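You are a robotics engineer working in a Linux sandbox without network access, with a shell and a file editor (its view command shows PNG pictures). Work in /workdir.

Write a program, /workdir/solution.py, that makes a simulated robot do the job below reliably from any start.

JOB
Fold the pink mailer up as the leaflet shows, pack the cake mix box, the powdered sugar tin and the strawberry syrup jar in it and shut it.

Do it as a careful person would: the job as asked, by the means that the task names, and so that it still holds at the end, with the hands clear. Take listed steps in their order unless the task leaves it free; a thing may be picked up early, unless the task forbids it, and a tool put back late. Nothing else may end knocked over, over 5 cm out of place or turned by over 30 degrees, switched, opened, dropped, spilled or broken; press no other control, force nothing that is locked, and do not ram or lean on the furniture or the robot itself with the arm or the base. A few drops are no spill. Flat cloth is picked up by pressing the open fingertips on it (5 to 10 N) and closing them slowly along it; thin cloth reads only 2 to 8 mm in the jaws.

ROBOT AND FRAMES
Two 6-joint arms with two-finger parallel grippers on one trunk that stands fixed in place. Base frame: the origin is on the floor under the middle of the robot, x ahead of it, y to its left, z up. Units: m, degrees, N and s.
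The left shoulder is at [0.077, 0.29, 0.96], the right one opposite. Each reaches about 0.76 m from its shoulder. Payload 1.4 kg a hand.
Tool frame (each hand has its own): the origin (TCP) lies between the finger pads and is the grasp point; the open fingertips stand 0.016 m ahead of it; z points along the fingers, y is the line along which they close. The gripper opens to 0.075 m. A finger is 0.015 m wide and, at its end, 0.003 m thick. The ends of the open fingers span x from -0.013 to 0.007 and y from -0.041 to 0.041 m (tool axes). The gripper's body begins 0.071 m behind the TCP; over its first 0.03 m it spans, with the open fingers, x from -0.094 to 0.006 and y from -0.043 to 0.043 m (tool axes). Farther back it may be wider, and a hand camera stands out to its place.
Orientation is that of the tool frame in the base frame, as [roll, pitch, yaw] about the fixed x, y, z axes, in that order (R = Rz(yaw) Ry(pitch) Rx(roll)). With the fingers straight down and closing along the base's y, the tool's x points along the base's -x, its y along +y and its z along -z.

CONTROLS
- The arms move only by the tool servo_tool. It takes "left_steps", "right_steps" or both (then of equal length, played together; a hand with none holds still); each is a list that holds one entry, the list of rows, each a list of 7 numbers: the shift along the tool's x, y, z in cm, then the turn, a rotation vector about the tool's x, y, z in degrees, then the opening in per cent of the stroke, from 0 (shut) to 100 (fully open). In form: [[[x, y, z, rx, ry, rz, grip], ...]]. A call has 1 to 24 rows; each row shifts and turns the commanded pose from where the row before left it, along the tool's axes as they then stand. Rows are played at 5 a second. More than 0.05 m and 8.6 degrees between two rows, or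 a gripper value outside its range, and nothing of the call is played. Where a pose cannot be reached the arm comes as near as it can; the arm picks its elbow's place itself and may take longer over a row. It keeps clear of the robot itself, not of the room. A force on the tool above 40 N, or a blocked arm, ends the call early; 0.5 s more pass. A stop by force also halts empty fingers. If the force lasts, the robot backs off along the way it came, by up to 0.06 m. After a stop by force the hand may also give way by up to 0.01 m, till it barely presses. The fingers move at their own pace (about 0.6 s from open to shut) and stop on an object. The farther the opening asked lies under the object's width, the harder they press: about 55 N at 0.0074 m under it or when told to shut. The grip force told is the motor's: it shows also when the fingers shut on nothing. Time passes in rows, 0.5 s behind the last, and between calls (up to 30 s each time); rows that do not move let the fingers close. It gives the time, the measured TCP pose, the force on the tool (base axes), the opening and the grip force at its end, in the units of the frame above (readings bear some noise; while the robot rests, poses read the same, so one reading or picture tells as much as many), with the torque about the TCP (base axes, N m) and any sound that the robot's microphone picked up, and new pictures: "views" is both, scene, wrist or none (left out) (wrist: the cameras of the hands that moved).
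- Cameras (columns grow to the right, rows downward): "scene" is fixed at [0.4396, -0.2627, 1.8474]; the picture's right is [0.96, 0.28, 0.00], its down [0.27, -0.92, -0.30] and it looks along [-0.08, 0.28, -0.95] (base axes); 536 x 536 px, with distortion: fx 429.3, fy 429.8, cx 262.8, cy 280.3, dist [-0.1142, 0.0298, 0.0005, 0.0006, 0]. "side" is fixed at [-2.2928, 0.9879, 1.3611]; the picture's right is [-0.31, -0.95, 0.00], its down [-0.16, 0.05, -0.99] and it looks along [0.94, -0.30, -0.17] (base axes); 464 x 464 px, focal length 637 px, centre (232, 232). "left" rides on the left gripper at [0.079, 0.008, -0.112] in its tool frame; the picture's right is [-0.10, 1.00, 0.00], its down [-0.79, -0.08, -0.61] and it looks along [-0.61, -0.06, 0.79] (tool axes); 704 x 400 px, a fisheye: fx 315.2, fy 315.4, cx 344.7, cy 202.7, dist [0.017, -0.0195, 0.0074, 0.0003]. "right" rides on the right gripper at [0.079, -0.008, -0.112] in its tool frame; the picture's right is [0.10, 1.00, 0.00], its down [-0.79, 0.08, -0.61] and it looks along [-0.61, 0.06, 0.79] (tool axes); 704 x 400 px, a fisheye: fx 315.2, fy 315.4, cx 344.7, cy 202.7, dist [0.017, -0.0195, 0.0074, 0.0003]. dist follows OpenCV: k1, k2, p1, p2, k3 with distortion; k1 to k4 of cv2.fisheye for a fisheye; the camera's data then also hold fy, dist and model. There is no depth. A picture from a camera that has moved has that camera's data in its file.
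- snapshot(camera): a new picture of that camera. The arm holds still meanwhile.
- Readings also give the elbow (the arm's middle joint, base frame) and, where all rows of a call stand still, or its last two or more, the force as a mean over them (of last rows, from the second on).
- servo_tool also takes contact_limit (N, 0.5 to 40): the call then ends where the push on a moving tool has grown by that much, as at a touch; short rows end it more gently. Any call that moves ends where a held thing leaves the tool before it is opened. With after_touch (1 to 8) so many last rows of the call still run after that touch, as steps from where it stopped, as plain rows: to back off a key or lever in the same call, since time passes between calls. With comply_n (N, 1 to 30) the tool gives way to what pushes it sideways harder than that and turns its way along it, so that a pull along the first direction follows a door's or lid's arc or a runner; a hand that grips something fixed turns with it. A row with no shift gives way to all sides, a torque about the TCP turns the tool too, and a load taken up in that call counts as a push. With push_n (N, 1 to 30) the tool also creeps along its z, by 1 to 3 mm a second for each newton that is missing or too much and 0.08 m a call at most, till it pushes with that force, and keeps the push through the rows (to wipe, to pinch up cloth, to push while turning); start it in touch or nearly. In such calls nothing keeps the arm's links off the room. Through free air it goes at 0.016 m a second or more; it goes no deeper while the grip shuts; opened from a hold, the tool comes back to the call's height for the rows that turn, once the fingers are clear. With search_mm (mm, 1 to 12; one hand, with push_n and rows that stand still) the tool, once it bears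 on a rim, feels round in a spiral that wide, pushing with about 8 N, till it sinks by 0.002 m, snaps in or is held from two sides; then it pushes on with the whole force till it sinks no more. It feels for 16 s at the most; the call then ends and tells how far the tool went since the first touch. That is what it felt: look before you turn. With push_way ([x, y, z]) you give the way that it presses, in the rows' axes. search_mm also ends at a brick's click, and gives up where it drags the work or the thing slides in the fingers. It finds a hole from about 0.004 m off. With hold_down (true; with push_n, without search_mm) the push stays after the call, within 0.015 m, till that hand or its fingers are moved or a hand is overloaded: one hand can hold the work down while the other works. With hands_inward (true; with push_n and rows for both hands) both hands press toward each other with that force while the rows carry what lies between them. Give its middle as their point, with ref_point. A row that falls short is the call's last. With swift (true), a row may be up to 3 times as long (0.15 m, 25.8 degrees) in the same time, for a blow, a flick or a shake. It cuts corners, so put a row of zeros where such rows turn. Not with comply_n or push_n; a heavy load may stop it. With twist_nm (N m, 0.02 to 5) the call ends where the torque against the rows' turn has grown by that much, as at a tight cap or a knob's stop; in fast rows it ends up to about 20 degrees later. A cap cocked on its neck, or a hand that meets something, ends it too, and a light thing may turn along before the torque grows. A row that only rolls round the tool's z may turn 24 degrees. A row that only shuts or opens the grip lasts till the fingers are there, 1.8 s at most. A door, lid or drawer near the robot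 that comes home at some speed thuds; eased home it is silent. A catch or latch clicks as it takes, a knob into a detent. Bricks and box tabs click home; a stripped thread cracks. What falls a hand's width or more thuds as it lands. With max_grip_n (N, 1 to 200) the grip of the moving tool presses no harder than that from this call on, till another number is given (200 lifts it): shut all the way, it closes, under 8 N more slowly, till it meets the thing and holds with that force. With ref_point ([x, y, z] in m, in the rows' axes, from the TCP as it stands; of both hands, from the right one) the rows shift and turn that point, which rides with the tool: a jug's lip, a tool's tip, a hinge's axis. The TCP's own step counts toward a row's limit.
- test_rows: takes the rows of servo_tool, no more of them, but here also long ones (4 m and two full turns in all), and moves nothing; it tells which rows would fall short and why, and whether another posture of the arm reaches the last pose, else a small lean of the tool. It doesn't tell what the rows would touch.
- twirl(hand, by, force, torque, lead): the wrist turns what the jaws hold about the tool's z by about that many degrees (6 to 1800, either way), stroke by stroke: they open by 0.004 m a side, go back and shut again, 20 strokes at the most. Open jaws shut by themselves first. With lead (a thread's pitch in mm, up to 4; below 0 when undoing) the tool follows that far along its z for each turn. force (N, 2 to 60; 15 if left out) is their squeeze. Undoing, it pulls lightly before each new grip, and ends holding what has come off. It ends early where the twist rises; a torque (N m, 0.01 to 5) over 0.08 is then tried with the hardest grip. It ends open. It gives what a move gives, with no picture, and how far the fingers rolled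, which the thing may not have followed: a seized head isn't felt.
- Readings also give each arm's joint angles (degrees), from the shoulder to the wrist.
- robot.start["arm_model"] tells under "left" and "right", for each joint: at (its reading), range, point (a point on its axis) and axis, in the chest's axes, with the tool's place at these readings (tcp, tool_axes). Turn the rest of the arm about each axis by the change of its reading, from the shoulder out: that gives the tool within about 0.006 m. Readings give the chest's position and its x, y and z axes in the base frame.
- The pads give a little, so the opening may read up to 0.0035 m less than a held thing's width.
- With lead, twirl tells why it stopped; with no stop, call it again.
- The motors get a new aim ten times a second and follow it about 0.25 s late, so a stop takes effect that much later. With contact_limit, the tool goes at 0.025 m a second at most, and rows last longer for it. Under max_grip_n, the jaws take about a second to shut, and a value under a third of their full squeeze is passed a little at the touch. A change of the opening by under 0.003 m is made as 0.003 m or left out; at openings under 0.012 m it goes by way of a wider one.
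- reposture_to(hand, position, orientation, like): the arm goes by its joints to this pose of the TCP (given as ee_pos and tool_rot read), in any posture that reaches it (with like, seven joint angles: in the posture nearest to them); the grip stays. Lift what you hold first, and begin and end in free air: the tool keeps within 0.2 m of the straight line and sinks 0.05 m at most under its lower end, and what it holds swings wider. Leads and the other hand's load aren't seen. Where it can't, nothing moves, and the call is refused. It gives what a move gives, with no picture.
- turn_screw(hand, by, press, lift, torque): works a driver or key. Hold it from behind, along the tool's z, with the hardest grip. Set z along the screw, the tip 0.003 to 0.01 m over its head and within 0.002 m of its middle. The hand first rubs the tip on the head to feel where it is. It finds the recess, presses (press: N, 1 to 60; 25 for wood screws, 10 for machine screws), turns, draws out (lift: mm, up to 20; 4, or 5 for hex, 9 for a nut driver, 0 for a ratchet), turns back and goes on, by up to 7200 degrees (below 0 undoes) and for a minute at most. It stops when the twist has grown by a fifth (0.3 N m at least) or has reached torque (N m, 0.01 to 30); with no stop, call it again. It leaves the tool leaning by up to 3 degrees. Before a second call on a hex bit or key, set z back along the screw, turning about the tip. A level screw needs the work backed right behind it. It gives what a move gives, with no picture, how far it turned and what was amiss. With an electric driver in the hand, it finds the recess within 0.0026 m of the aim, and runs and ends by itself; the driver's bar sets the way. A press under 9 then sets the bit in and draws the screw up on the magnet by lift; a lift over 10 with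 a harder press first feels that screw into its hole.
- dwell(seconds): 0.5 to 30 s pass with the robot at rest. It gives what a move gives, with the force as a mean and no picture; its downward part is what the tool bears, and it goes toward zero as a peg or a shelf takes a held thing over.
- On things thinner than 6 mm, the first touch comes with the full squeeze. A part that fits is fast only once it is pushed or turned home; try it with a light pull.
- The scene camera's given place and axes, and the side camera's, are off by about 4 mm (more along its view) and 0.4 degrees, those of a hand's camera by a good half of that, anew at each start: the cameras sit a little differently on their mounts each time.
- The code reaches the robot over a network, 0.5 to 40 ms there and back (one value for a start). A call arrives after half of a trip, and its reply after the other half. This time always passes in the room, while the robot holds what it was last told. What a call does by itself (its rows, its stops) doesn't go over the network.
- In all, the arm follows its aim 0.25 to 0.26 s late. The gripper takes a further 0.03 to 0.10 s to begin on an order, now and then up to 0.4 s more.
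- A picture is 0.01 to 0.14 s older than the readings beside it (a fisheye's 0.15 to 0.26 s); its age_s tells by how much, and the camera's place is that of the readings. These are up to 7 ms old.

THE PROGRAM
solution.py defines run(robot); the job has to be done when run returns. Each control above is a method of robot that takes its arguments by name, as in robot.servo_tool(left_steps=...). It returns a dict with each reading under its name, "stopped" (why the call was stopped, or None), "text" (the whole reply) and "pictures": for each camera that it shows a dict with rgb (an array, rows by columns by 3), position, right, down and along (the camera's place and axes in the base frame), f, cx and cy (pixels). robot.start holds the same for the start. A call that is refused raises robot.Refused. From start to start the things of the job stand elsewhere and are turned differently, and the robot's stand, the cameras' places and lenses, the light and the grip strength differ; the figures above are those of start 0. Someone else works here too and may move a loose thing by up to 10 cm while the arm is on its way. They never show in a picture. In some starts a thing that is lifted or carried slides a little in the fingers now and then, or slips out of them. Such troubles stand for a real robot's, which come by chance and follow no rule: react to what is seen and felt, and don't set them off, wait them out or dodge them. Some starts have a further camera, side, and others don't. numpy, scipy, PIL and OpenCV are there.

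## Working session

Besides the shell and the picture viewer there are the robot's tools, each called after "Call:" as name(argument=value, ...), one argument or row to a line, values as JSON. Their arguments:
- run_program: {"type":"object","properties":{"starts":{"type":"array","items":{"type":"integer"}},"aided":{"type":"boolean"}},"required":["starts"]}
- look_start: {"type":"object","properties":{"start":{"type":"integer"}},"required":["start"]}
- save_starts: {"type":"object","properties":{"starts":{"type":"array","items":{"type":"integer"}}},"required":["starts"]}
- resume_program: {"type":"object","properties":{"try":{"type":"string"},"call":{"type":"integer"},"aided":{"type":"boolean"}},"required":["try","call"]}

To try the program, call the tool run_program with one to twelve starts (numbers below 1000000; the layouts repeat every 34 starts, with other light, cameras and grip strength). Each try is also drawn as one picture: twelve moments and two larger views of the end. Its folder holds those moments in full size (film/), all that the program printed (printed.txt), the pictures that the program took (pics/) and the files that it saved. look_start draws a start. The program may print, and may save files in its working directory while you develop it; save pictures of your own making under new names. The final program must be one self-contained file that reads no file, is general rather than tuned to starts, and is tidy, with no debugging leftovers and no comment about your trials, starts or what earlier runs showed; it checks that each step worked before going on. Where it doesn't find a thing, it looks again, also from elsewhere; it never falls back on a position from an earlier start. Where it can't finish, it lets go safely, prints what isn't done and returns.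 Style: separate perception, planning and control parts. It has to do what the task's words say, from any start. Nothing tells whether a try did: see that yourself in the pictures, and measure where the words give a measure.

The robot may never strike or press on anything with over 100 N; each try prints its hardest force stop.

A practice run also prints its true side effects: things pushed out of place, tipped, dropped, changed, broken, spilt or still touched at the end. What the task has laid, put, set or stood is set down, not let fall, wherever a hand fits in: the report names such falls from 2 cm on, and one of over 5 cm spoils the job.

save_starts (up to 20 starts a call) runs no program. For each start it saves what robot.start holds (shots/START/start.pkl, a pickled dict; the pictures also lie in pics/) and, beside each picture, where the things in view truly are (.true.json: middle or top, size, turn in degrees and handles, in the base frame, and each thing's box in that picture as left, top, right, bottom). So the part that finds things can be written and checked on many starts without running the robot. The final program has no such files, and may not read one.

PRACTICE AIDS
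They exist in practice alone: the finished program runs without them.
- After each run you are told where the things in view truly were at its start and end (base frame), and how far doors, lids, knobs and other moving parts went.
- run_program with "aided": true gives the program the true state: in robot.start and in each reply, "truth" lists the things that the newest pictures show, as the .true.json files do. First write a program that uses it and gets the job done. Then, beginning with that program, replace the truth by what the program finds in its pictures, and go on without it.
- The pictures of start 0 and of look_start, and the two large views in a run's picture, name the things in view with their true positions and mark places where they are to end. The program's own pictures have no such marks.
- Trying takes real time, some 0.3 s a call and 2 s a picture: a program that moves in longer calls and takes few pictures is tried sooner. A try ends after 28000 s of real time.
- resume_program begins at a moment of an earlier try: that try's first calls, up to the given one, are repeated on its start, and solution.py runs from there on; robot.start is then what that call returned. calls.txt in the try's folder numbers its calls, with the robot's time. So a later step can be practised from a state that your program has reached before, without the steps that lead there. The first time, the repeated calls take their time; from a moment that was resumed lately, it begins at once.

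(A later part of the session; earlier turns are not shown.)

```bash
cd /workdir && sed -n 1,330p src/f1_steps.py
```

```text
# ---------------------------------------------------------------------------------------------
# Planning: the moves of each step
# ---------------------------------------------------------------------------------------------

CREASE_MOMENT = {'front': 300, 'back ear': 90, 'inner': 170, 'wing': 100, 'lid': 270, 'flap': 250}     # N mm
LIFTED = 5          # from this angle on, a finger gets under a panel's edge
LEAST = {'inner': 9, 'front': 85, 'back ear': 81, 'front ear': 81, 'wing': 86}     # the angles at which panels must come to rest
WALL_LEAN = 34
DRAG_PRESS, BOARD_PRESS = 7, 18     # N
PRESS_RADIUS = 66   # how far from its crease the front wall is pressed down
FLAP_GRIP = 43      # how far from its crease the flap is pushed


def kind(name):
    return name if isinstance(name, str) else name[0]


def viewing_ways(_, target, toward, pitch, roll, far):
    """A pose from which the camera has the target in the part of its picture that the fingers leave free."""
    R = rz(toward) @ ry(-pitch) @ rx(roll) @ DOWN
    return [Way(frame(R, target - R @ (far * np.array([-sin(25), 0, cos(25)]) + CAMERA)), OPEN, room=35)]


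def viewing_options(hand, target, swing=0, pitch=8, roll=0, far=340):
    """Poses round the wished one; `swing` turns the line of sight from the arm's own direction to the other side."""
    side = SIDES[HANDS.index(hand)]
    toward = np.degrees(np.arctan2(*(target - MOUNT[hand])[1::-1]))
    return [Option(0.008 * abs(a) + 0.012 * abs(b) + 0.003 * abs(c), hand, viewing_ways, target, toward - side * (swing + a), pitch + b, side * roll, far + c)
            for a, b, c in product((0, 20, -20, 40, -40), (0, 10, -10, 22, -22), (0, 50, -40, 100))]


def viewing_plan(planner, target, spread=30, **wish):
    """Both hands, or the one that is free, look at the target, each at a point `spread` to its own side."""
    left, right = (viewing_options(hand, target + (0, side * spread, 0), **wish) for hand, side in zip(HANDS, SIDES))
    plan = Plan(0) if planner.keeper else planner.supposing(floor=0).best_pair(left, right)
    return plan if plan.options else planner.best(left + right)


def pinch_lift_ways(mailer, name, along, camera, lean, top):
    """Open jaws across a flat panel: hover, set down, and roll about the inner tip to `top` degrees."""
    E, length = mailer.crease(name), PANELS[name].length
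    inner = -1 if camera == 0 else 1
    width = min(OPEN, length + 5)
    touch = (name,)
    down = way(E, (along, width - length - 7, CARD + 6 * abs(sin(lean))), camera, (lean, -2), width, inner, touch=touch)
    pivot = E @ shift(along, width - length - 7, CARD)
    rolled = [replace(down, pose=pivot @ frame(rx(-a)) @ inverse(pivot) @ down.pose, angles={name: a}) for a in (0, top / 2, top)]
    return [down.moved(E, z=45), down] + [w.pressing(E, (0, 0, -n)) for w, n in zip(rolled, (20, 20, 14))]


def pinch_lift_plan(planner, name):
    places, tops = {'inner': (0, 20, -20), 'front': (30, -30, 60, -60), 'back ear': (0,)}[kind(name)], (50, 40, 32)
    return planner.best([Option(0.004 * abs(lean) + 0.65 * (abs(lean) > 15) + 0.015 * (tops[0] - top) + 0.02 * k, hand, pinch_lift_ways, name, along, camera, lean, top)
                         for hand, camera, lean, top, (k, along) in product(HANDS, (0, 180), (0, 8, -8, 15, -15, 24, -24), tops, enumerate(places))])


def scoop_ways(mailer, name, along, camera, lean, last):
    """The inner face of one finger comes down outside a lifted panel's edge and folds it to `last` degrees."""
    E, length, first = mailer.crease(name), PANELS[name].length, mailer.angle(name)
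    outer = 1 if camera == 0 else -1
    force = CREASE_MOMENT[kind(name)] / length
    ways = []
    for a in np.linspace(first, last, 9):
        radius = length - np.interp(a, [10, 60, 90], [1, 10, 15])
        behind = a - np.interp(a, [10, 25, 60, 90], [5, 10, 4, 1.5])
        w = way(E, (along, -radius * cos(behind), CARD / 2 + radius * sin(behind)), camera,
                (lean, -np.interp(a, [10, 60, 120, 160], [15, 15, 5, 0])), np.interp(a, [10, 60, 90], [45, 35, 24]),
                outer, angles={name: a}, touch=(name,))
        inward, onward = np.interp(a, [10, 50, 80], [1.2, .8, 0]) * force, (a > first) * np.interp(a, [130, 150], [0.9, 2 if name == 'front' else 1]) * force
        ways.append(w.pressing(E, (0, inward * cos(a) + onward * sin(a), onward * cos(a) - inward * sin(a))))
    return [ways[0].moved(E, y=-13, z=50), ways[0].moved(E, y=-13)] + ways


def press_way(F, place, camera, lean, touch):
    """Shut fingertips on the plane of frame F."""
    return way(F, (*place, 4 * sin(np.hypot(*lean))), camera, lean, touch=touch)


def hold_ways(mailer, place, camera, lean, press, states):
    """Shut fingertips that press on the card while the creases pass through `states`."""
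    down = press_way(mailer.pose @ shift(z=CARD), place, camera, lean, ('base', ('outer', 1), ('outer', -1)))
    return [down.moved(mailer.pose, z=45), down.pressing(mailer.pose, (0, 0, -press))] + [replace(down, angles=s) for s in states]


def hold_options(F, hand, places, make, *args, tilts=(22, 40), step=0.05):
    """Options for pressing at one of the places in frame F; each place costs `step` more than the one before."""
    toward = np.degrees(np.arctan2(*apply(inverse(F), MOUNT[hand])[1::-1]))
    leans = [(0, 0)] + list(product(tilts, (0, 35, -35, 70, -70, 105, -105)))
    return [Option(0.004 * tilt + step * k, hand, make, place, toward + camera, (tilt * cos(toward + side), tilt * sin(toward + side)), *args)
            for (k, place), (tilt, side), camera in product(enumerate(places), leans, (0, 50, -50, 95, -95))
            if tilt < 30 or abs(wrap(side - camera)) <= 125]


def scoop_plan(planner, name):
    if name == 'front':
        places, last, holds, press = (55, -55, 30, -30), 142, [(x, 22) for x in (0, 35, -35, 65, -65)], 22
    else:
        places, last, holds, press = (0,), 163, [(name[1] * x, y) for x, y in [(-30, 80), (0, 40), (-60, 40), (60, 0), (0, 0)]], 12
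    states = [{name: a} for a in (planner.mailer.angle(name), 90, 120, last)]
    workers = [Option(0.004 * abs(lean) + 0.02 * k, hand, scoop_ways, name, along, camera, lean, last)
               for hand, camera, lean, (k, along) in product(HANDS, (0, 180), (0, 15, -15, 30, -30), enumerate(places))]
    return planner.best_pair(workers, [o for hand in HANDS for o in hold_options(planner.mailer.pose, hand, holds, hold_ways, press, states)])


def overfold_ways(mailer, along, camera, lean):
    """Shut fingertips that help to press the front wall down, past the angle at which its ears meet the sides."""
    E = mailer.crease('front')
    over, down = (way(E, (along, -PRESS_RADIUS * cos(a), CARD + PRESS_RADIUS * sin(a)), camera, (lean, 0), angles={'front': a},
                      touch=('front',), room=6) for a in (138, 158))
    return [over.moved(E, z=45), over, down.pressing(E, (0, 0, -30))]


def overfold_plan(planner, side):
    return planner.best([Option(0.004 * lean + 0.002 * (60 - along), hand, overfold_ways, side * along, camera, side * lean)
                         for hand, along, camera, lean in product(HANDS, (60, 40, 75), (0, 180, -90, 90, -135, -45), (0, 15, 25))])


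def touching(w, mailer, name, force=0.0):
    """The waypoint, shifted till its fingers just touch a panel's outer face, and pushing on it."""
    F = mailer.bent(w.angles).frames()[name]
    outline = np.array(PANELS[name].outline, np.float32)
    points = apply(inverse(F) @ w.pose, hand_points(w.width)[:2 * len(FINGER)])
    near = points[np.abs(points[:, 2]) < 45]
    beyond = np.array([-cv2.pointPolygonTest(outline, (float(x), float(y)), True) for x, y, _ in near])
    depth = (near[:, 2] - 1.2 * np.maximum(beyond, 0) ** 1.5).max()
    return w.moved(F, z=-depth).pressing(F, (0, 0, force))


def clamp_ways(mailer, angle, along, camera, lean, states, height, width):
    """Jaws that come down astride the standing front wall and hold it at `angle`."""
    W = mailer.crease('front') @ about(rx(90 - angle), (0, 0, CARD / 2))
    down = way(W, (along, 0, height), camera, (lean, 0), width, touch=('front',))
    return [down.moved(W, z=60), down] + [replace(down, width=CARD, angles={'front': angle, **s}) for s in states]


def clamp_options(angle, places, states, height=45, width=50):
    return [Option(0.004 * abs(lean) + 0.04 * k, hand, clamp_ways, angle, along, camera, lean, states, height, width)
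            for hand, camera, lean, (k, along) in product(HANDS, (0, 180), (0, 15, -15, 30, -30, 42, -42), enumerate(places))]


def front_ear_ways(mailer, side, wall, camera, swing, lean, last):
    """Shut fingers that sweep a front ear round, from behind its outer face."""
    name, M = ('front ear', side), mailer.pose
    ways = []
    for a in np.linspace(mailer.angle(name) - 8, last, 9):
        angles = {'front': wall, name: a}
        point = apply(inverse(M) @ mailer.bent(angles).frames()[name], (side * 151, -110, 0))
        w = way(M, point, 90 + side * (camera + swing * (a / last - 0.5)), (side * lean[0], lean[1]), angles=angles, touch=(name,))
        ways.append(touching(w, mailer, name, 2.0 * (a > mailer.angle(name))))
    return [ways[0].moved(M, y=-14, z=55), ways[0].moved(M, y=-14)] + ways + [ways[5].moved(M, z=55)]


def front_ear_plan(planner, side, wall=86, last=162):
    workers = [Option(0.004 * np.hypot(*lean) + 0.001 * abs(camera - 90), hand, front_ear_ways, side, wall, camera, swing, lean, last)
               for hand, camera, swing, lean in product(HANDS, (90, 120, 150, 180, 210), (0, 60), [(0, 0), (15, 0), (28, 0), (15, -15), (15, 15)])]
    return planner.best_pair(workers, clamp_options(wall, [-side * x for x in (45, 25, 65)], [{('front ear', side): a} for a in (0, last)]))


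def back_ear_ways(mailer, side, lean, tilt, last):
    """Shut fingers that bend a standing back ear inward, from behind its outer face."""
    name, M, ways = ('back ear', side), mailer.pose, []
    for a in np.linspace(mailer.angle(name) - 8, last, 6):
        point = apply(inverse(M) @ mailer.bent({name: a}).frames()[name], (side * 148, 110, 0))
        w = way(M, point, -90, (side * lean, -tilt), angles={name: a}, touch=(name,))
        ways.append(touching(w, mailer, name, 2.0 * (a > mailer.angle(name))))
    return [ways[0].moved(M, x=side * 12, y=-30, z=50), ways[0].moved(M, x=side * 12)] + ways


def back_ear_plan(planner, side, last):
    return planner.best([Option(0.004 * lean + 0.01 * (34 - tilt), HANDS[side > 0], back_ear_ways, side, lean, tilt, last)
                         for lean, tilt in product((0, 12, 24), (34, 26))])


def crank_ways(mailer, side, spot, lean, stroke, back, splay, stop=92):
    """Jaws that take a standing back ear at `spot`. They first turn with it, so that the back wall rises
    by `stroke`, and then press it down to its stop while it pivots between them and the hand leans
    `back`. The ear is splayed, to keep the fingers off the front ear."""
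    name, M, first = ('back ear', side), mailer.pose, mailer.angle('back')
    ear = mailer.bent({name: 90}).frames()[name]
    point = apply(inverse(M) @ ear, (side * spot[0], spot[1], CARD / 2))
    start = way(M, point, -90, (0, lean), CARD, angles={name: 90, 'back': first}, touch=(name,))
    pad = np.array([-4, 0, 8])

    def turned(wall, out, slip=0.0):
        angles = {name: 90 - out, 'back': wall}
        pose = mailer.bent(angles).frames()[name] @ inverse(ear) @ start.pose @ about(ry(slip), pad)
        return replace(start, pose=pose, angles=angles)

    rise = []
    for t in np.linspace(0, 1, 5):
        w = turned(first + t * stroke, t * splay)
        rise.append(w.pressing(M, (0, 0, -6 * (t > 0)), apply(inverse(w.pose) @ M, (side * 90, 5, 0))))
    rest = stop - first - stroke
    press = [turned(stop - rest + t * rest, splay, t * rest + t * t * back).pressing(M, (0, -2, -11), pad) for t in np.linspace(0, 1, 5)]
    opened = replace(start, width=40)
    return [opened.moved(M, y=-25, z=45), opened] + rise + press


def crank_side(mailer):
    """The side of the ear by which the back wall is raised: that toward which the mailer lies or points."""
    return -1 if mailer.pose[1, 3] + 3 * wrap(heading(mailer.pose) + 90) > 0 else 1


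def crank_plan(planner):
    side = crank_side(planner.mailer)
    return planner.best([Option(0.03 * max(60 - lean - end, 0) + 0.005 * (back + splay - 18), HANDS[side > 0], crank_ways,
                                side, (149, 101), lean, lean + end, back, splay)
                         for lean, end, back, splay in product(range(-6, 25, 3), (48, 45, 42), (0, 4, 8), (18, 23))])


def roll_ways(mailer, side, along, camera, lean, tilt, radius=26):
    """Shut fingers lift a side by its edge. Then the jaws part, and the inner finger rolls it over the
    ears, close to the rim so that the rim takes its share of the bend, and closes it against the outer one."""
    outer, rim, inner = ('outer', side), ('rim', side), ('inner', side)
    E, start = mailer.crease(outer), mailer.angle(inner) + mailer.angle(rim)
    touch = (outer, rim, inner)
    finger = -1 if camera == 0 else 1

    def state(wall, top):
        share = np.interp(top - start, [0, 24, 100, 170], [0, 12, 80, 85])
        return {outer: wall, rim: share, inner: top - share}

    def spot(angles, r):
        return apply(inverse(E) @ mailer.bent(angles).frames()[inner], (side * (188 + r), side * along, 0))

    lift = []
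    for wall, top, overlap, width in [(0, 0, 20, 0), (5, 14, 20, 0), (15, 27, 24, 0), (35, 27, 28, 10), (55, 26, 30, 30)]:
        angles = state(wall, start + top)
        edge, slope = spot(angles, 71), max(wall + start + top, 90 - tilt)
        overlap = min(overlap, (edge[2] - 6) / sin(slope))
        point = edge + overlap * np.array([0, cos(slope), -sin(slope)]) - (4 - width / 10) * np.array([0, sin(slope), cos(slope)])
        w = way(E, point, camera, (lean, -tilt), width, finger, angles=angles, touch=touch)
        lift.append(w.pressing(E, np.array([0, 1.4, 1.3 * cos(wall + 20)]) * (wall > 0)))
    for wall, top, r, back, width, force in [(72, 21, 38, 24, 52, (1.3, 0)), (86, 18, radius, 20, 56, (1.8, -1)), (90, 35, radius, 18, 60, (3.8, -3)),
                                             (90, 75 - start, radius, 15, 62, (2.5, -4.5)), (90, 95 - start, radius, 14, 62, (1.2, -5))]:
        angles = state(wall, start + max(top, 18))
        w = way(E, spot(angles, r), camera, (lean, -back), width, finger, angles=angles, touch=touch)
        lift.append(touching(w, mailer, inner).pressing(E, (0, *force)))
    close = []
    for t, (top, r, back, slack, down) in zip(np.linspace(0, 1, 5), [(115, 0, 10, 9, 5), (135, 2, 4, 6, 5), (148, 8, 0, 4, 4), (156, 20, 0, 3, 2), (160, 33, 0, 3, 1)]):
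        angles = state(90, top)
        point = spot(angles, radius + r) * (1 - t, 1, 1) + (t * side * 10, 0, 0)
        w = way(E, point, camera, (lean + t * (-side * WALL_LEAN - lean), -back), point[1] + 1.5 + slack, finger, angles=angles,
                touch=touch + (('front ear', side), ('back ear', side), 'palm'))
        close.append(w.pressing(E, (0, 0, -down)))
    return [lift[0].moved(E, y=-50, z=50), lift[0].moved(E, y=-16)] + lift + close + [astride(mailer, side, 18, 13), astride(mailer, side, 10, 13, 20)]


def astride(mailer, side, height, width, press=0):
    """Jaws on both faces of a rolled side, leaning clear of the lid; from low enough, the palm bears on the rim."""
    angles = {('outer', side): 90, ('rim', side): 90, ('inner', side): 90}
    w = way(mailer.pose, (side * 104.5, 10, height), -90, (0, -WALL_LEAN), width, angles=angles,
            touch=(*angles, ('front ear', side), ('back ear', side), 'palm'))
    return w.pressing(mailer.pose, (0, 0, -press), np.array([6., 0, -71])) if press else w


def seat_ways(mailer, side):
    down = astride(mailer, side, 20, 44)
    return [down.moved(down.pose, z=-85), down]


def seat_plan(planner, side):
    return planner.best([Option(0, HANDS[side > 0], seat_ways, side)])


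def roll_plan(planner, side):
    return planner.best([Option(0.004 * abs(lean - 25) + 0.01 * (35 - tilt) - 0.004 * along, HANDS[side > 0], roll_ways,
                                side, side * along, 90 + side * 90, -side * lean, tilt)
                         for along, lean, tilt in product((0, -12), (18, 25, 32), (35, 28))])


# Where the goods stand in the box, and how far the hand leans away from the lid to set them there.
PLACES = {'tin': ((32, 28), (38, 42)), 'cake': ((-32, 4), (26, 32)), 'jar': ((37, -28), (21, 26))}
WEIGHT = {'cake': 1.9, 'tin': 0.8, 'jar': 1.0}       # N


def grasp_of(good, lean, tilt=0, skew=0):
    """Open jaws round a good that stands at the origin, across its width."""
    F = frame(rz(skew) @ ry(tilt), (0, 0, good.size[2] - np.interp(lean, [45, 60], [17, 13])))
    return way(F, (0, 2 + lean / 20, 0), -90, (0, -lean), min(OPEN, good.size[0] + 22), touch=(good.name, 'board'), room=6)


def set_at(grasp, pose, **changes):
    return replace(grasp, pose=pose @ grasp.pose, **changes)


def take_ways(grasp, source):
    down = set_at(grasp, source)
    return [down.moved(down.pose, z=-15).moved(source, z=50), down]


def pack_ways(mailer, good, lean, spin, skew):
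    """Take a good from where it stands, and set it in its place in the box."""
    grasp, target = grasp_of(good, lean), mailer.pose @ frame(rz(skew), (*PLACES[good.name][0], CARD))
    put = set_at(grasp, target, width=good.size[0] + 7, room=1, touch=tuple(PLACES))
    return take_ways(grasp, good.pose @ frame(rz(spin))) + [put.moved(target, y=-20, z=100), put.moved(target, y=-3, z=45), put]


def pack_plan(planner, good):
    leans, spins, skews = PLACES[good.name][1], range(0, 360, 20 if good.round else 180), (0, 15, -15) if good.round else (0,)
    return planner.best([Option(0.004 * abs(skew) + 0.02 * abs(lean - leans[0]), hand, pack_ways, good, lean, spin, skew)
                         for hand, lean, spin, skew in product(HANDS, leans, spins, skews)])


def free_spots(planner, good, hand, far):
    """Poses on the table or the board, about `far` from the arm's foot, where a good may stand for a while."""
    board = planner.block('board')
    spots = np.array(list(product(range(280, 700, 20), range(-560, 560, 20), [TABLE])), float)
    radial = np.degrees(np.arctan2(*(spots - MOUNT[hand]).T[1::-1]))
    rim = np.vstack([good.outline, (good.outline + np.roll(good.outline, 1, 0)) / 2])
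    poses, worth = [], []
    for spin in (0,) if good.round else (0, 30, -30, 60, -60):
        turns = np.array([rz(a - 90 + spin) for a in radial])
        feet = spots[:, None] + (turns[:, :, :2] @ rim.T).transpose(0, 2, 1)
        on_board = -outside(apply(inverse(board.pose), spots), board.edges) - 35
        room = np.minimum(outside(apply(inverse(board.pose), feet), board.edges).min(1) - 12, -outside(spots, planner.table) - 25)
        room = np.minimum(np.maximum(room, on_board), outside(apply(inverse(planner.mailer.pose), feet), EDGES[0]).min(1) - 40)
        for b in planner.blocks:
            if b is not good and b is not board:
                room = np.minimum(room, outside(apply(inverse(b.pose), feet), b.edges).min(1) - 15)
        for k in np.flatnonzero(room > 0):
            poses.append(frame(turns[k], spots[k] + (0, 0, board.size[2] * (on_board[k] > 0))))
            worth.append(min(room[k], 25) - 0.15 * abs(np.linalg.norm(spots[k, :2] - MOUNT[hand][:2]) - far) - 0.2 * abs(spin))
    chosen = []
    for k in np.argsort(worth)[::-1]:
        if len(chosen) < 10 and all(max(np.divide(apart(poses[k], c), (45, 20))) > 1 for c in chosen):
            chosen.append(poses[k])
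    return chosen
```

```bash
cd /workdir && ls runs/077_start9 | head -30; sed -n 1,30p runs/077_start9/calls.txt | cut -c1-260; cat dev/body.py | head -70
```

```text
calls.txt
film
film.png
log.txt
pics
printed.txt
solution.py
st_0.0.pkl
v_001l.pkl
v_002r.pkl
v_003l.pkl
v_004r.pkl
v_005l.pkl
v_006r.pkl
v_007l.pkl
v_008r.pkl
v_009l.pkl
v_010r.pkl
1 3.7 s servo_tool
2 3.7 s snapshot
3 3.8 s snapshot
4 6.7 s servo_tool
5 6.8 s snapshot
6 6.8 s snapshot
7 11.3 s servo_tool
8 11.4 s snapshot
9 11.4 s snapshot
10 16.4 s servo_tool
11 16.4 s snapshot
12 16.5 s snapshot
13 20.8 s servo_tool
14 21.6 s servo_tool
15 22.4 s servo_tool
16 27.0 s servo_tool
from kin import *
# link (0 tool,1 link5,2 link4,3 forearm), x,y,z,r (mm), finger side
SPH=np.array([[0,92,0,-122,16,0],[0,36,0,-115,13,0],[0,-42,0,-135,30,0],[0,-59,45,-95,14,0],[0,-59,-45,-95,14,0]]+[[0,x,s*y,z,r,s] for s in(1,-1) for x,y,z,r in[(-4,4,4,8),(-12,12,-24,10),(-11,24,-62,14),(-93,22,-61,13)]]+
 [[1,0,0,0,38,0],[2,10,0,0,54,0],[2,71,0,66,41,0],[3,-50,0,-8,40,0],[3,-100,0,-10,33,0],[3,-160,0,-10,34,0],[3,-245,0,-60,45,0]],float)
RAD=SPH[:,4]/1000; LK=SPH[:,0].astype(int)
def spheres(h,q,w=0):
    s,e,wr,c,T=chain(h,q); R3=rz(q[0])@ry(q[1]+q[2]); R4=R3@ry(q[3])
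    F=np.array([T,T_(R4@rz(q[4]),c),T_(R4,wr),T_(R3,wr)])[LK]; L=SPH[:,1:4]/1000; L[:,1]+=w/2*SPH[:,5]
    return np.einsum('kij,kj->ki',F[:,:3,:3],L)+F[:,:3,3]
def gap_arms(a,b): return (np.linalg.norm(a[:,None]-b,axis=-1)-RAD[:,None]-RAD).min()
def gap_plate(a):
    dx,dz=a[:,0]-.16,a[:,2]-.868
    return (np.where(np.maximum(dx,dz)>0,np.hypot(np.maximum(dx,0),np.maximum(dz,0)),np.maximum(dx,dz))-RAD).min()
# mailer: name -> parent, point on hinge, outward direction, outline (flat, mm)
def mirror(P): return [(-x,y) for x,y in P[::-1]]
def sym(P): return P+mirror(P)
PAN={'base':(None,None,None,[(108,-66.5),(108,66.5),(-108,66.5),(-108,-66.5)]),
 'fw':('base',(0,-66.5),(0,-1),[(0,-128.5),(7,-131),(11,-139.2),(105,-139.2),(105,-66.5),(-105,-66.5),(-105,-139.2),(-11,-139.2),(-7,-131)]),
 'bw':('base',(0,66.5),(0,1),sym([(105,66.5),(105,139.4)])),
 'l':('bw',(0,139.4),(0,1),sym([(97,139.4),(97,269.5)])),
 'f':('l',(0,269.5),(0,1),sym([(92,269.5),(92,320),(88,330),(78,336)]))}
for s,n in((1,'r'),(-1,'l')):
    m=(lambda P:P) if s>0 else mirror
    PAN[n+'fe']=('fw',(s*105,0),(s,0),m([(105,-137.5),(141,-135.5),(167,-121),(167,-74),(164,-70),(105,-70)]))
    PAN[n+'be']=('bw',(s*105,0),(s,0),m([(105,70),(164,70),(167,74),(167,121),(141,135.5),(105,137.5)]))
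    PAN[n+'ow']=('base',(s*108.2,0),(s,0),m([(108.2,-66.8),(181.3,-66.8),(181.3,66.8),(108.2,66.8)]))
    PAN[n+'wt']=(n+'ow',(s*181.3,0),(s,0),m([(181.3,-66.8),(188,-63),(188,63),(181.3,66.8)]))
    PAN[n+'iw']=(n+'wt',(s*188,0),(s,0),m([(188,-63),(259,-60),(259,-46),(262,-44),(262,-24),(259,-22),(259,22),(262,24),(262,44),(259,46),(259,60),(188,63)]))
    PAN[n+'lw']=('l',(s*97,0),(s,0),m([(97,141),(117,149),(133,159.5),(146,174),(161,197),(161,240),(97,262)]))
def frames(ang):
    F={}
    for n,(par,p,d,_) in PAN.items():
        if par is None: F[n]=np.eye(4); continue
        R=rv(np.radians(ang.get(n,0))*np.array([d[1],-d[0],0.])); p=np.array([*p,1.5])/1000
        F[n]=F[par]@T_(R,p-R@p)
    return F
import cv2
from scipy.spatial import cKDTree
def _grid(P,step=3):
    P=np.array(P,np.float32); lo,hi=P.min(0),P.max(0)
    G=[(x,y) for x in np.linspace(lo[0],hi[0],int((hi[0]-lo[0])/step)+2) for y in np.linspace(lo[1],hi[1],int((hi[1]-lo[1])/step)+2) if cv2.pointPolygonTest(P,(float(x),float(y)),True)>-.01]
    return np.c_[np.array(G),np.full(len(G),1.5)]/1000
GRID={n:_grid(v[3]) for n,v in PAN.items()}
def hand_pts(w):
    P=[]
    for z in np.arange(16,-61,-3.):
        x0=np.interp(-z,[-16,38,50],[-9,-57,-90]); t=np.interp(-z,[-16,0,20,42,58],[3,7,14,28,33])
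        for x in np.linspace(x0,3,max(3,int((3-x0)/4))):
            for y in np.linspace(0,t,max(2,int(t/5))): P+=[(x,w/2+y,z),(x,-w/2-y,z)]
    Y=max(55,w/2+35)
    P+=[(x,y,z) for x in np.linspace(-94,5,20) for y in np.linspace(-Y,Y,24) for z in(-62,-75,-88) if z>-70 or abs(y)<56 or x in(-94,5)]
    return np.array(P)/1000
def gap_card(h,Tm,M,w,ang,skip=(),near=.0):
    """Tm tool pose in base frame; returns gap (mm) and panel; tip zone within `near` ignored"""
    F=frames(ang); S=ap(inv(M),spheres(h,ik(h,Tm)[0],w/1000)); big=np.r_[0,1,2,np.arange(13,len(S))]
    Q=hand_pts(w); Q=ap(inv(M)@Tm,Q[Q[:,2]<.0161-near]); best=(min(Q[:,2].min()+(near==0)*1,(S[big,2]-RAD[big]).min()),'table')
    for n in PAN:
        if n in skip: continue
        t=cKDTree(ap(F[n],GRID[n])); d=min(t.query(Q)[0].min(),(t.query(S[big])[0]-RAD[big]).min())-.0015
        best=min(best,(d,n))
    return '%s%.0f'%(best[1],best[0]*1000)
```

View /workdir/runs/077_start0/film.png

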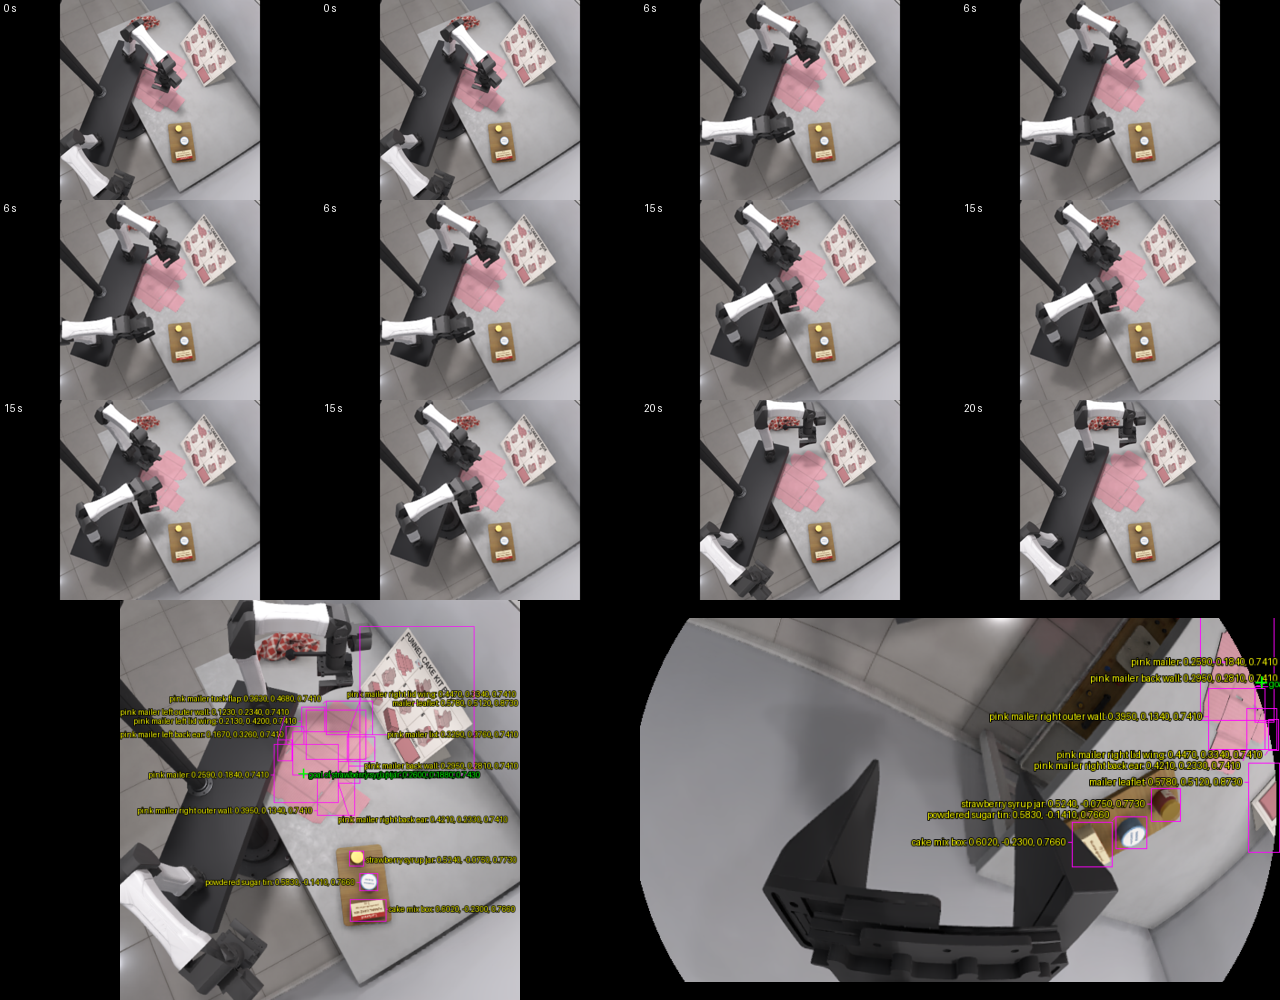

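```bash
cd /workdir && sed -n 1,345p src/d_perception.py
```

```text
# ---------------------------------------------------------------------------------------------
# Perception: pictures
# ---------------------------------------------------------------------------------------------

def ramp(value, low, high):
    return np.clip((value - low) / (high - low), 0, 1)


def unit(vectors):
    return vectors / (np.linalg.norm(vectors, axis=-1, keepdims=True) + 1e-9)


def read_map(image, pixels):
    """An image's values at pixels (any shape); 0 outside of it."""
    flat = np.resize(pixels.astype(np.float32), (-(-pixels[..., 0].size // 1000), 1000, 2))
    values = cv2.remap(image, flat, None, cv2.INTER_LINEAR).reshape(-1, *image.shape[2:])
    return values[:pixels[..., 0].size].reshape(*pixels.shape[:-1], *image.shape[2:])


def find_grey(tints, start=None):
    """The tint (log of red and of blue over green) of the grey table and walls."""
    if start is None:
        magenta = tints @ (1, 0.8)
        start = np.median(tints[magenta < np.percentile(magenta, 40)], axis=0)
    for _ in range(3):
        near = np.linalg.norm(tints - start, axis=1) < 0.06
        if near.mean() > 0.03:
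            start = np.median(tints[near], axis=0)
    return start


TINTS = {'white': (0, 0, .07), 'blue': (-.22, .16, .1), 'cream': (.06, -.17, .07), 'wood': (.23, -.47, .13),
         'gold': (.19, -.8, .13), 'red': (1.1, -.1, .38)}        # against the table's grey, and how widely they vary


class View:
    """A picture from a hand's camera, with the arm's readings and the maps that are made from it."""

    def __init__(self, picture, arm, other, grey=None):
        self.arm, self.q, self.width = arm, arm.q - arm.slack, arm.width
        u, _, vt = np.linalg.svd(np.array([picture[axis] for axis in ('right', 'down', 'along')]).T)
        self.mount = inverse(forward(arm.hand, arm.q)) @ frame(u @ vt, 1000 * np.array(picture['position']))
        self.focal, self.centre = np.array([picture['f'], picture['fy']]), np.array([picture['cx'], picture['cy']])
        self.lens = np.r_[np.array(picture['dist'])[::-1], 1]
        rgb = cv2.GaussianBlur(picture['rgb'].astype(np.float32), (0, 0), 0.8) + 2
        self.free = self._unhidden(rgb.shape[:2], other)
        shown = (rgb[self.free > 0] if self.free.mean() > 0.02 else rgb.reshape(-1, 3))[::7]
        level = np.percentile(shown.max(-1), 80)
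        bright = shown[shown[:, 1] >= 0.4 * np.percentile(shown[:, 1], 80)]
        self.grey = find_grey(np.log(bright[:, ::2] / bright[:, 1:2]), grey)
        self.rgb = rgb / (level * np.exp([self.grey[0], 0, self.grey[1]])).astype(np.float32)
        red, green, blue = self.rgb.transpose(2, 0, 1)
        magenta = np.maximum(red - green + 0.8 * (blue - green), 0)
        self.pink = ramp(magenta / (red + 0.15), 0.07, 0.19) * ramp(blue / green, 0.92, 1.0) * ramp(red / green, 3.2, 2.4)
        self.contrast = magenta / np.maximum(cv2.dilate(magenta, np.ones((9, 9))), 0.08)

    def _unhidden(self, shape, other):
        """1 where the picture shows the room, 0 where the lens ends or the robot is in the way."""
        free = np.zeros(shape, np.float32)
        cv2.circle(free, (shape[1] // 2, shape[0] // 2), shape[1] // 2 - 12, 1, -1)
        for arm in (self.arm, other):
            for part in np.split(hand_points(arm.width), [len(FINGER), 2 * len(FINGER)]) + [arm.load]:
                self._blank(free, apply(arm.pose(), part))
        body = balls(links(other.hand, other.q + other.offsets), other.width) + other.base_error
        local = apply(inverse(self.camera()), np.vstack([body, PLATE[:, :3]]))
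        for centre, far, radius in zip(self.project(local), np.linalg.norm(local, axis=1), np.r_[RADII, PLATE[:, 3]]):
            cv2.circle(free, tuple(centre.astype(int).tolist()), int(self.focal[0] * (radius + 6) / far), 0, -1)
        return free

    def _blank(self, free, points):
        local = apply(inverse(self.camera()), points)
        if (local[:, 2] > 0).any():
            hull = cv2.convexHull(self.project(local[local[:, 2] > 0]).astype(np.int32))
            cv2.fillConvexPoly(free, hull, 0)
            cv2.polylines(free, [hull], True, 0, 24)

    def without(self, mailer):
        """The same view, with the mailer blanked out."""
        view = copy(self)
        view.free = self.free.copy()
        for k, F in enumerate(mailer.frames().values()):
            view._blank(view.free, apply(F, RIM_POINT[RIM_PANEL == k]))
        return view

    def camera(self, errors=None):
        errors = self.arm.errors if errors is None else errors
        return self.arm.pose_at(self.q, errors) @ self.mount @ frame(turn(errors[12:]), errors[9:12])

    def project(self, local):
        """Pixels of points that are given in the camera's frame."""
        radius = np.hypot(local[..., 0], local[..., 1]) + 1e-9
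        angle = np.arctan2(radius, local[..., 2])
        bent = angle * np.polyval(self.lens, np.minimum(angle, 1.3) ** 2)
        return local[..., :2] * (bent / radius)[..., None] * self.focal + self.centre

    def pixels(self, points):
        return self.project(apply(inverse(self.camera()), points))

    def colour(self, name):
        """How well each pixel fits a colour."""
        if name == 'pink':
            return self.pink * self.free
        red, blue, spread = TINTS[name]
        off = np.log(self.rgb[..., ::2] / self.rgb[..., 1:2]) - np.float32([red, blue])
        return np.exp(-0.5 * (off ** 2).sum(-1) / spread ** 2) * self.free


# ---------------------------------------------------------------------------------------------
# Perception: the mailer and the arms' errors
# ---------------------------------------------------------------------------------------------

def _rim(spacing=6):
    """Points along the panels' outlines: panel, place, direction, and whether the card is cut there."""
    rows = []
    for k, (name, panel) in enumerate(PANELS.items()):
        joined = [np.float32(p.outline) for n, p in PANELS.items() if p.parent == name or n == panel.parent]
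        corners = np.array(panel.outline, float)
        corners = corners if cv2.contourArea(np.float32(corners), True) > 0 else corners[::-1]
        for a, b in zip(corners, np.roll(corners, -1, 0)):
            count, along = int(np.linalg.norm(b - a) / spacing - 0.4), unit(b - a)
            for point in np.linspace(a, b, count + 2)[1:-1]:
                beyond = tuple(point + (along[1], -along[0]))
                rows.append((k, *point, *along, all(cv2.pointPolygonTest(o, beyond, False) < 0 for o in joined)))
    rows = np.array(rows)
    return (rows[:, 0].astype(int), np.c_[rows[:, 1:3], np.full(len(rows), CARD / 2)],
            np.c_[rows[:, 3:5], np.zeros(len(rows))], rows[:, 5] > 0)


RIM_PANEL, RIM_POINT, RIM_ALONG, RIM_CUT = _rim()
SLABS = np.array([np.vstack([np.insert(lines, 2, 0, axis=1), (0, 0, -1, 0), (0, 0, 1, -CARD)]) for lines in EDGES])


def rim_points(frames):
    return np.einsum('kij,kj->ki', frames[RIM_PANEL, :3, :3], RIM_POINT) + frames[RIM_PANEL, :3, 3]


def cast(frames, eye, points):
    """How far the rays from the eye through the points go till they meet each panel; inf where they miss it."""
    normals = SLABS[..., :3] @ frames[:, :3, :3].transpose(0, 2, 1)
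    height = np.einsum('kpi,ki->kp', normals, eye - frames[:, :3, 3]) + SLABS[..., 3]
    slope = normals @ unit(points - eye).T + 1e-12
    far = -height[..., None] / slope
    enter, leave = np.where(slope < 0, far, 0).max(1), np.where(slope > 0, far, np.inf).min(1)
    return np.where(enter < leave, enter, np.inf)


class Outline:
    """The points of the mailer's rim where a view should show pink end: at a step to some other colour,
    or at the thin grey band of a cut edge in front of more pink."""

    def __init__(self, view, mailer, camera, panels=None):
        frames, eye = np.array(list(mailer.frames().values())), camera[:3, 3]
        points = rim_points(frames)
        seen = read_map(view.free, view.project(apply(inverse(camera), points))) > 0.99
        index = np.flatnonzero(seen & (True if panels is None else np.isin(RIM_PANEL, panels)))
        points, panel, R = points[index], RIM_PANEL[index], frames[RIM_PANEL[index], :3, :3]
        along, up, ray = np.einsum('kij,kj->ki', R, RIM_ALONG[index]), R[:, :, 2], unit(points - eye)
        out, across, far = np.cross(along, up), np.cross(along, ray), np.linalg.norm(points - eye, axis=1)
        steep = np.linalg.norm(across, axis=1) > 0.3
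        across = unit(across) * np.sign((across * out).sum(1))[:, None]
        pixel, half = far / view.focal[0], np.abs((up * across).sum(1)) * CARD / 2
        aside = across * (half + 3.5 * pixel)[:, None]
        middle, inside, beyond = np.split(cast(frames, eye, np.vstack([points, points - aside, points + aside])), 3, axis=1)
        middle[panel, np.arange(len(panel))] = np.inf
        backed, cut = np.isfinite(beyond.min(0)), RIM_CUT[index] & ((out * ray).sum(1) < 0)
        usable = (steep & (middle.min(0) > far - 5) & np.isfinite(inside.min(0)) & (far > 50) &
                  (~backed | (cut & (half > 0.8 * pixel) & (beyond.min(0) > far - 5))))
        band = backed & (half < 3 * pixel)
        points = points + across * (half * np.where(band, 0, np.where(cut, -1, 1)))[:, None]
        self.view, self.panel, self.band = view, panel[usable], band[usable]
        self.pixel, self.half = pixel[usable], (half / pixel)[usable]
        self.local = np.einsum('kji,kj->ki', R, points - frames[panel, :3, 3])[usable]
        self.at = self.pixels(mailer, camera)
        tangent = unit(view.project(apply(inverse(camera), (points + along)[usable])) - self.at)[:, ::-1] * (1, -1)
        outward = view.project(apply(inverse(camera), (points + across)[usable])) - self.at
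        self.normal = tangent * np.sign((tangent * outward).sum(1))[:, None]

    def pixels(self, mailer, camera):
        frames = (inverse(camera) @ np.array(list(mailer.frames().values())))[self.panel]
        return self.view.project(np.einsum('kij,kj->ki', frames[:, :3, :3], self.local) + frames[:, :3, 3])

    def responses(self, reach):
        """For each point and each whole offset along its normal, how much the picture there looks as it should."""
        line = self.at[:, None] + self.normal[:, None] * np.arange(-reach, reach + 1)[:, None]

        def beside(image, offset):
            return read_map(image, line + (self.normal * np.reshape(offset, (-1, 1)))[:, None])

        view, wide = self.view, self.half + 2.5
        step = (beside(view.contrast, -2) - beside(view.contrast, 2)) * (1 - 0.9 * beside(view.pink, 3.5))
        band = 1.4 * (np.minimum(beside(view.contrast, -wide), beside(view.contrast, wide)) - beside(view.contrast, 0))
        return np.where(self.band[:, None], band, step) * ramp(beside(view.pink, -wide - 1), 0, 0.6) * beside(view.free, 2)

    def candidates(self, reach, count=4):
        """Offsets of the strongest edges along each normal, and their strengths."""
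        r = self.responses(reach)
        before, here, after = r[:, :-2], r[:, 1:-1], r[:, 2:]
        peaks = np.where((here >= before) & (here > after) & (here > 0.22), np.minimum(here / 0.6, 1), 0)
        offsets = np.arange(1 - reach, reach) + np.clip(0.5 * (after - before) / (2 * here - before - after + 1e-6), -.5, .5)
        best = np.argsort(-peaks * (1 - 0.3 * np.abs(offsets) / reach), axis=1)[:, :count]
        return np.take_along_axis(offsets, best, 1), np.take_along_axis(peaks, best, 1)

    def found(self):
        """For each point, whether its edge shows within a few pixels."""
        return self.responses(3).max(1) > 0.22 if len(self.at) else np.zeros(0, bool)


def match_edges(slopes, offsets, strengths, noise, cov, prior, starts):
    """The change of state that best lays points onto their candidate edges, and the information that these
    give. `prior` is the change that is expected beforehand, `cov` its covariance."""
    kinship, stray = 6, 0.15        # so many neighbouring points tell as much as a single one would
    firm, spread = np.linalg.inv(cov), np.sqrt(np.einsum('ij,ij->i', slopes @ cov, slopes))
    results = []
    for change, widest in starts:
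        for scale in widest * np.array([1, .7, .5, .35, .25, .17, .11, .07, .04, 0, 0]):
            window = np.hypot(scale * spread, 1.6 * noise)
            likely = strengths * np.exp(-0.5 * ((offsets - (slopes @ change)[:, None]) / window[:, None]) ** 2)
            total = likely.sum(1)
            weight = total / (total + stray) / (noise ** 2 + (0.3 * scale * spread) ** 2) / kinship
            information = slopes.T @ (slopes * weight[:, None])
            change = np.linalg.solve(firm + information, firm @ prior + slopes.T @ (weight * (likely * offsets).sum(1) / (total + 1e-12)))
        worth = np.log1p(total / stray).sum() / kinship - 0.5 * (change - prior) @ firm @ (change - prior)
        results.append((worth, change, information))
    return max(results, key=lambda r: r[0])[1:]


def climb(scores, places, spreads, random, kept=40):
    """The place with the highest score: the best ones of `places` each wander uphill, in ever shorter steps."""
    places = places[np.argsort(-scores(places))[:kept]]
    for spread in spreads:
        tried = places[:, None] + random.normal(0, 1, (len(places), 20, 3)) * spread * (np.arange(20) > 0)[:, None]
        values = scores(tried.reshape(-1, 3)).reshape(-1, 20)
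        places = tried[np.arange(len(tried)), values.argmax(1)]
    return places[values.max(1).argmax()]


def family(name):
    """Indices of a panel and of all that hang on it."""
    return [NAMES.index(name)] + [k for child, p in PANELS.items() if p.parent == name for k in family(child)]


ARM_DOUBT = np.r_[np.radians([3.5] * 6), [15] * 3, [1.8] * 3, [.25] * 3]
ARM_DRIFT = np.r_[np.radians([.03, .05, .05, .08, .08, .08]), [.15] * 3, [.02] * 3, [.005] * 3]


class Tracker:
    """Keeps the mailer's place, its creases' angles and the errors of both arms in one estimate with a
    covariance, and corrects it by the edges that the hands' cameras show."""

    ERRORS = {hand: slice(len(NAMES) + 2 + 15 * k, len(NAMES) + 17 + 15 * k) for k, hand in enumerate(HANDS)}
    NUDGE = np.r_[.1, .1, .02, [.1] * (len(NAMES) - 1), ARM_DOUBT / 200, ARM_DOUBT / 200]

    def __init__(self):
        self.state = np.r_[350, 0, -90, np.zeros(len(NAMES) + 29)]
        self.cov = np.diag(np.r_[20, 20, 4, [.3] * (len(NAMES) - 1), ARM_DOUBT, ARM_DOUBT] ** 2)
        self.random = np.random.default_rng(0)
        self.locked = set()     # creases that can no longer move

    def mailer(self, state=None):
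        state = self.state if state is None else state
        return Mailer(frame(rz(state[2]), (*state[:2], TABLE)), dict(zip(NAMES[1:], state[3:])))

    def camera(self, view, state=None):
        return view.camera((self.state if state is None else state)[self.ERRORS[view.arm.hand]])

    def outline(self, view, panels=None, state=None):
        return Outline(view, self.mailer(state), self.camera(view, state), panels)

    def shaken(self, shift_by, turn_by, bend_by=0.0, pose=None):
        """Allows for the mailer having been pushed, to about `pose` if that is given."""
        if pose is not None:
            self.state[:3] = *pose[:2, 3], heading(pose)
        doubt = np.r_[shift_by, shift_by, turn_by, [bend_by * (name not in self.locked) for name in NAMES[1:]]]
        self.cov[np.diag_indices(len(doubt))] += doubt ** 2

    def bent(self, name, angle, doubt):
        """Forgets what was known of a crease, and expects it at this angle."""
        k = 2 + NAMES.index(name)
        self.cov[k] = self.cov[:, k] = 0
        self.state[k], self.cov[k, k] = angle, doubt ** 2

    def lock(self, names):
        """These creases stand square for good."""
        for name in names:
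            self.bent(name, 90, 0.3)
            self.locked.add(name)

    def anchor(self):
        """Ties the room's frame to the left arm's foot, so that it cannot drift from under what was found in it."""
        k = np.array([0, 6, 7])
        ties = self.ERRORS['left'].start + k
        self.cov -= self.cov[:, ties] @ np.linalg.solve(self.cov[np.ix_(ties, ties)] + np.diag(ARM_DRIFT[k] ** 2), self.cov[ties])

    def fit(self, views, guess, prior, cov):
        """The state and covariance that the views lead to from a prior, searched from `guess`."""
        state, information = guess.copy(), 0
        for widest, tries, reach in ((1, 8, 50), (0.5, 3, 25), (0.15, 0, 10), (0.03, 0, 6)):
            outlines = [o for o in (self.outline(view, None, state) for view in views) if len(o.at)]
            if not outlines:
                break
            nudged = [(s, self.mailer(s)) for s in state + np.diag(self.NUDGE)]
            slopes = np.hstack([[((o.pixels(mailer, self.camera(o.view, s)) - o.at) * o.normal).sum(1) for s, mailer in nudged]
                                for o in outlines]).T / self.NUDGE
            offsets, strengths = map(np.vstack, zip(*[o.candidates(reach) for o in outlines]))
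            noise = np.hypot(0.7, 0.5 / np.concatenate([o.pixel for o in outlines]))
            starts = [(0 * state, widest), (0 * state, widest / 3)]
            starts += [(widest * change, widest / 2) for change in self.random.multivariate_normal(0 * state, cov, tries)]
            change, information = match_edges(slopes, offsets, strengths, noise, cov, prior - state, starts)
            state += change
        cov = np.linalg.inv(np.linalg.inv(cov) + information)
        return state, (cov + cov.T) / 2

    def correct(self, views, loose=(), reach=130, spin=35):
        """Takes in what the views show, and tells whether the mailer was made out in them. The `loose`
        creases may stand at any angle; if need be, the mailer is sought up to `reach` and `spin` away."""
        for view in views:
            k = np.arange(len(self.cov))[self.ERRORS[view.arm.hand]]
            self.cov[k, k] += ARM_DRIFT ** 2
        results = []
        for attempt in range(7):
            prior, cov = self.state.copy(), self.cov.copy()
            guess = self.random.multivariate_normal(prior, cov * (attempt > 0))
            if attempt % 2:
                guess = prior = self.search(views[attempt // 2:][:1] or views, reach, spin)
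                cov[:3, :3] += np.diag([25, 25, 6]) ** 2
            state, after = self.fit(views, guess, prior, cov)
            for name in loose:
                k, angle = 2 + NAMES.index(name), self.scan(views, name, state)
                if abs(angle - state[k]) > 5:
                    state[k] = prior[k] = angle
                    state, after = self.fit(views, state, prior, cov)
            found, due = np.transpose([self.support([view], None, state) for view in views])
            results.append(((found - 0.55 * due).sum() - 10 * (attempt % 2), ((found + 8) / (due + 8)).min(), found.sum(), state, after))
            _, share, count, state, after = max(results, key=lambda r: r[0])
            if count > 40 and share > (0.85 if attempt < 2 else 0.75):
                break
        if count > 30 and share > 0.62:
            self.state, self.cov = state, after
            return True
        return False

    def support(self, views, panels=None, state=None):
        """How many points of these panels' rims show where they should, and how many should."""
        found = np.concatenate([self.outline(view, panels, state).found() for view in views])
        return found.sum(), len(found)
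```

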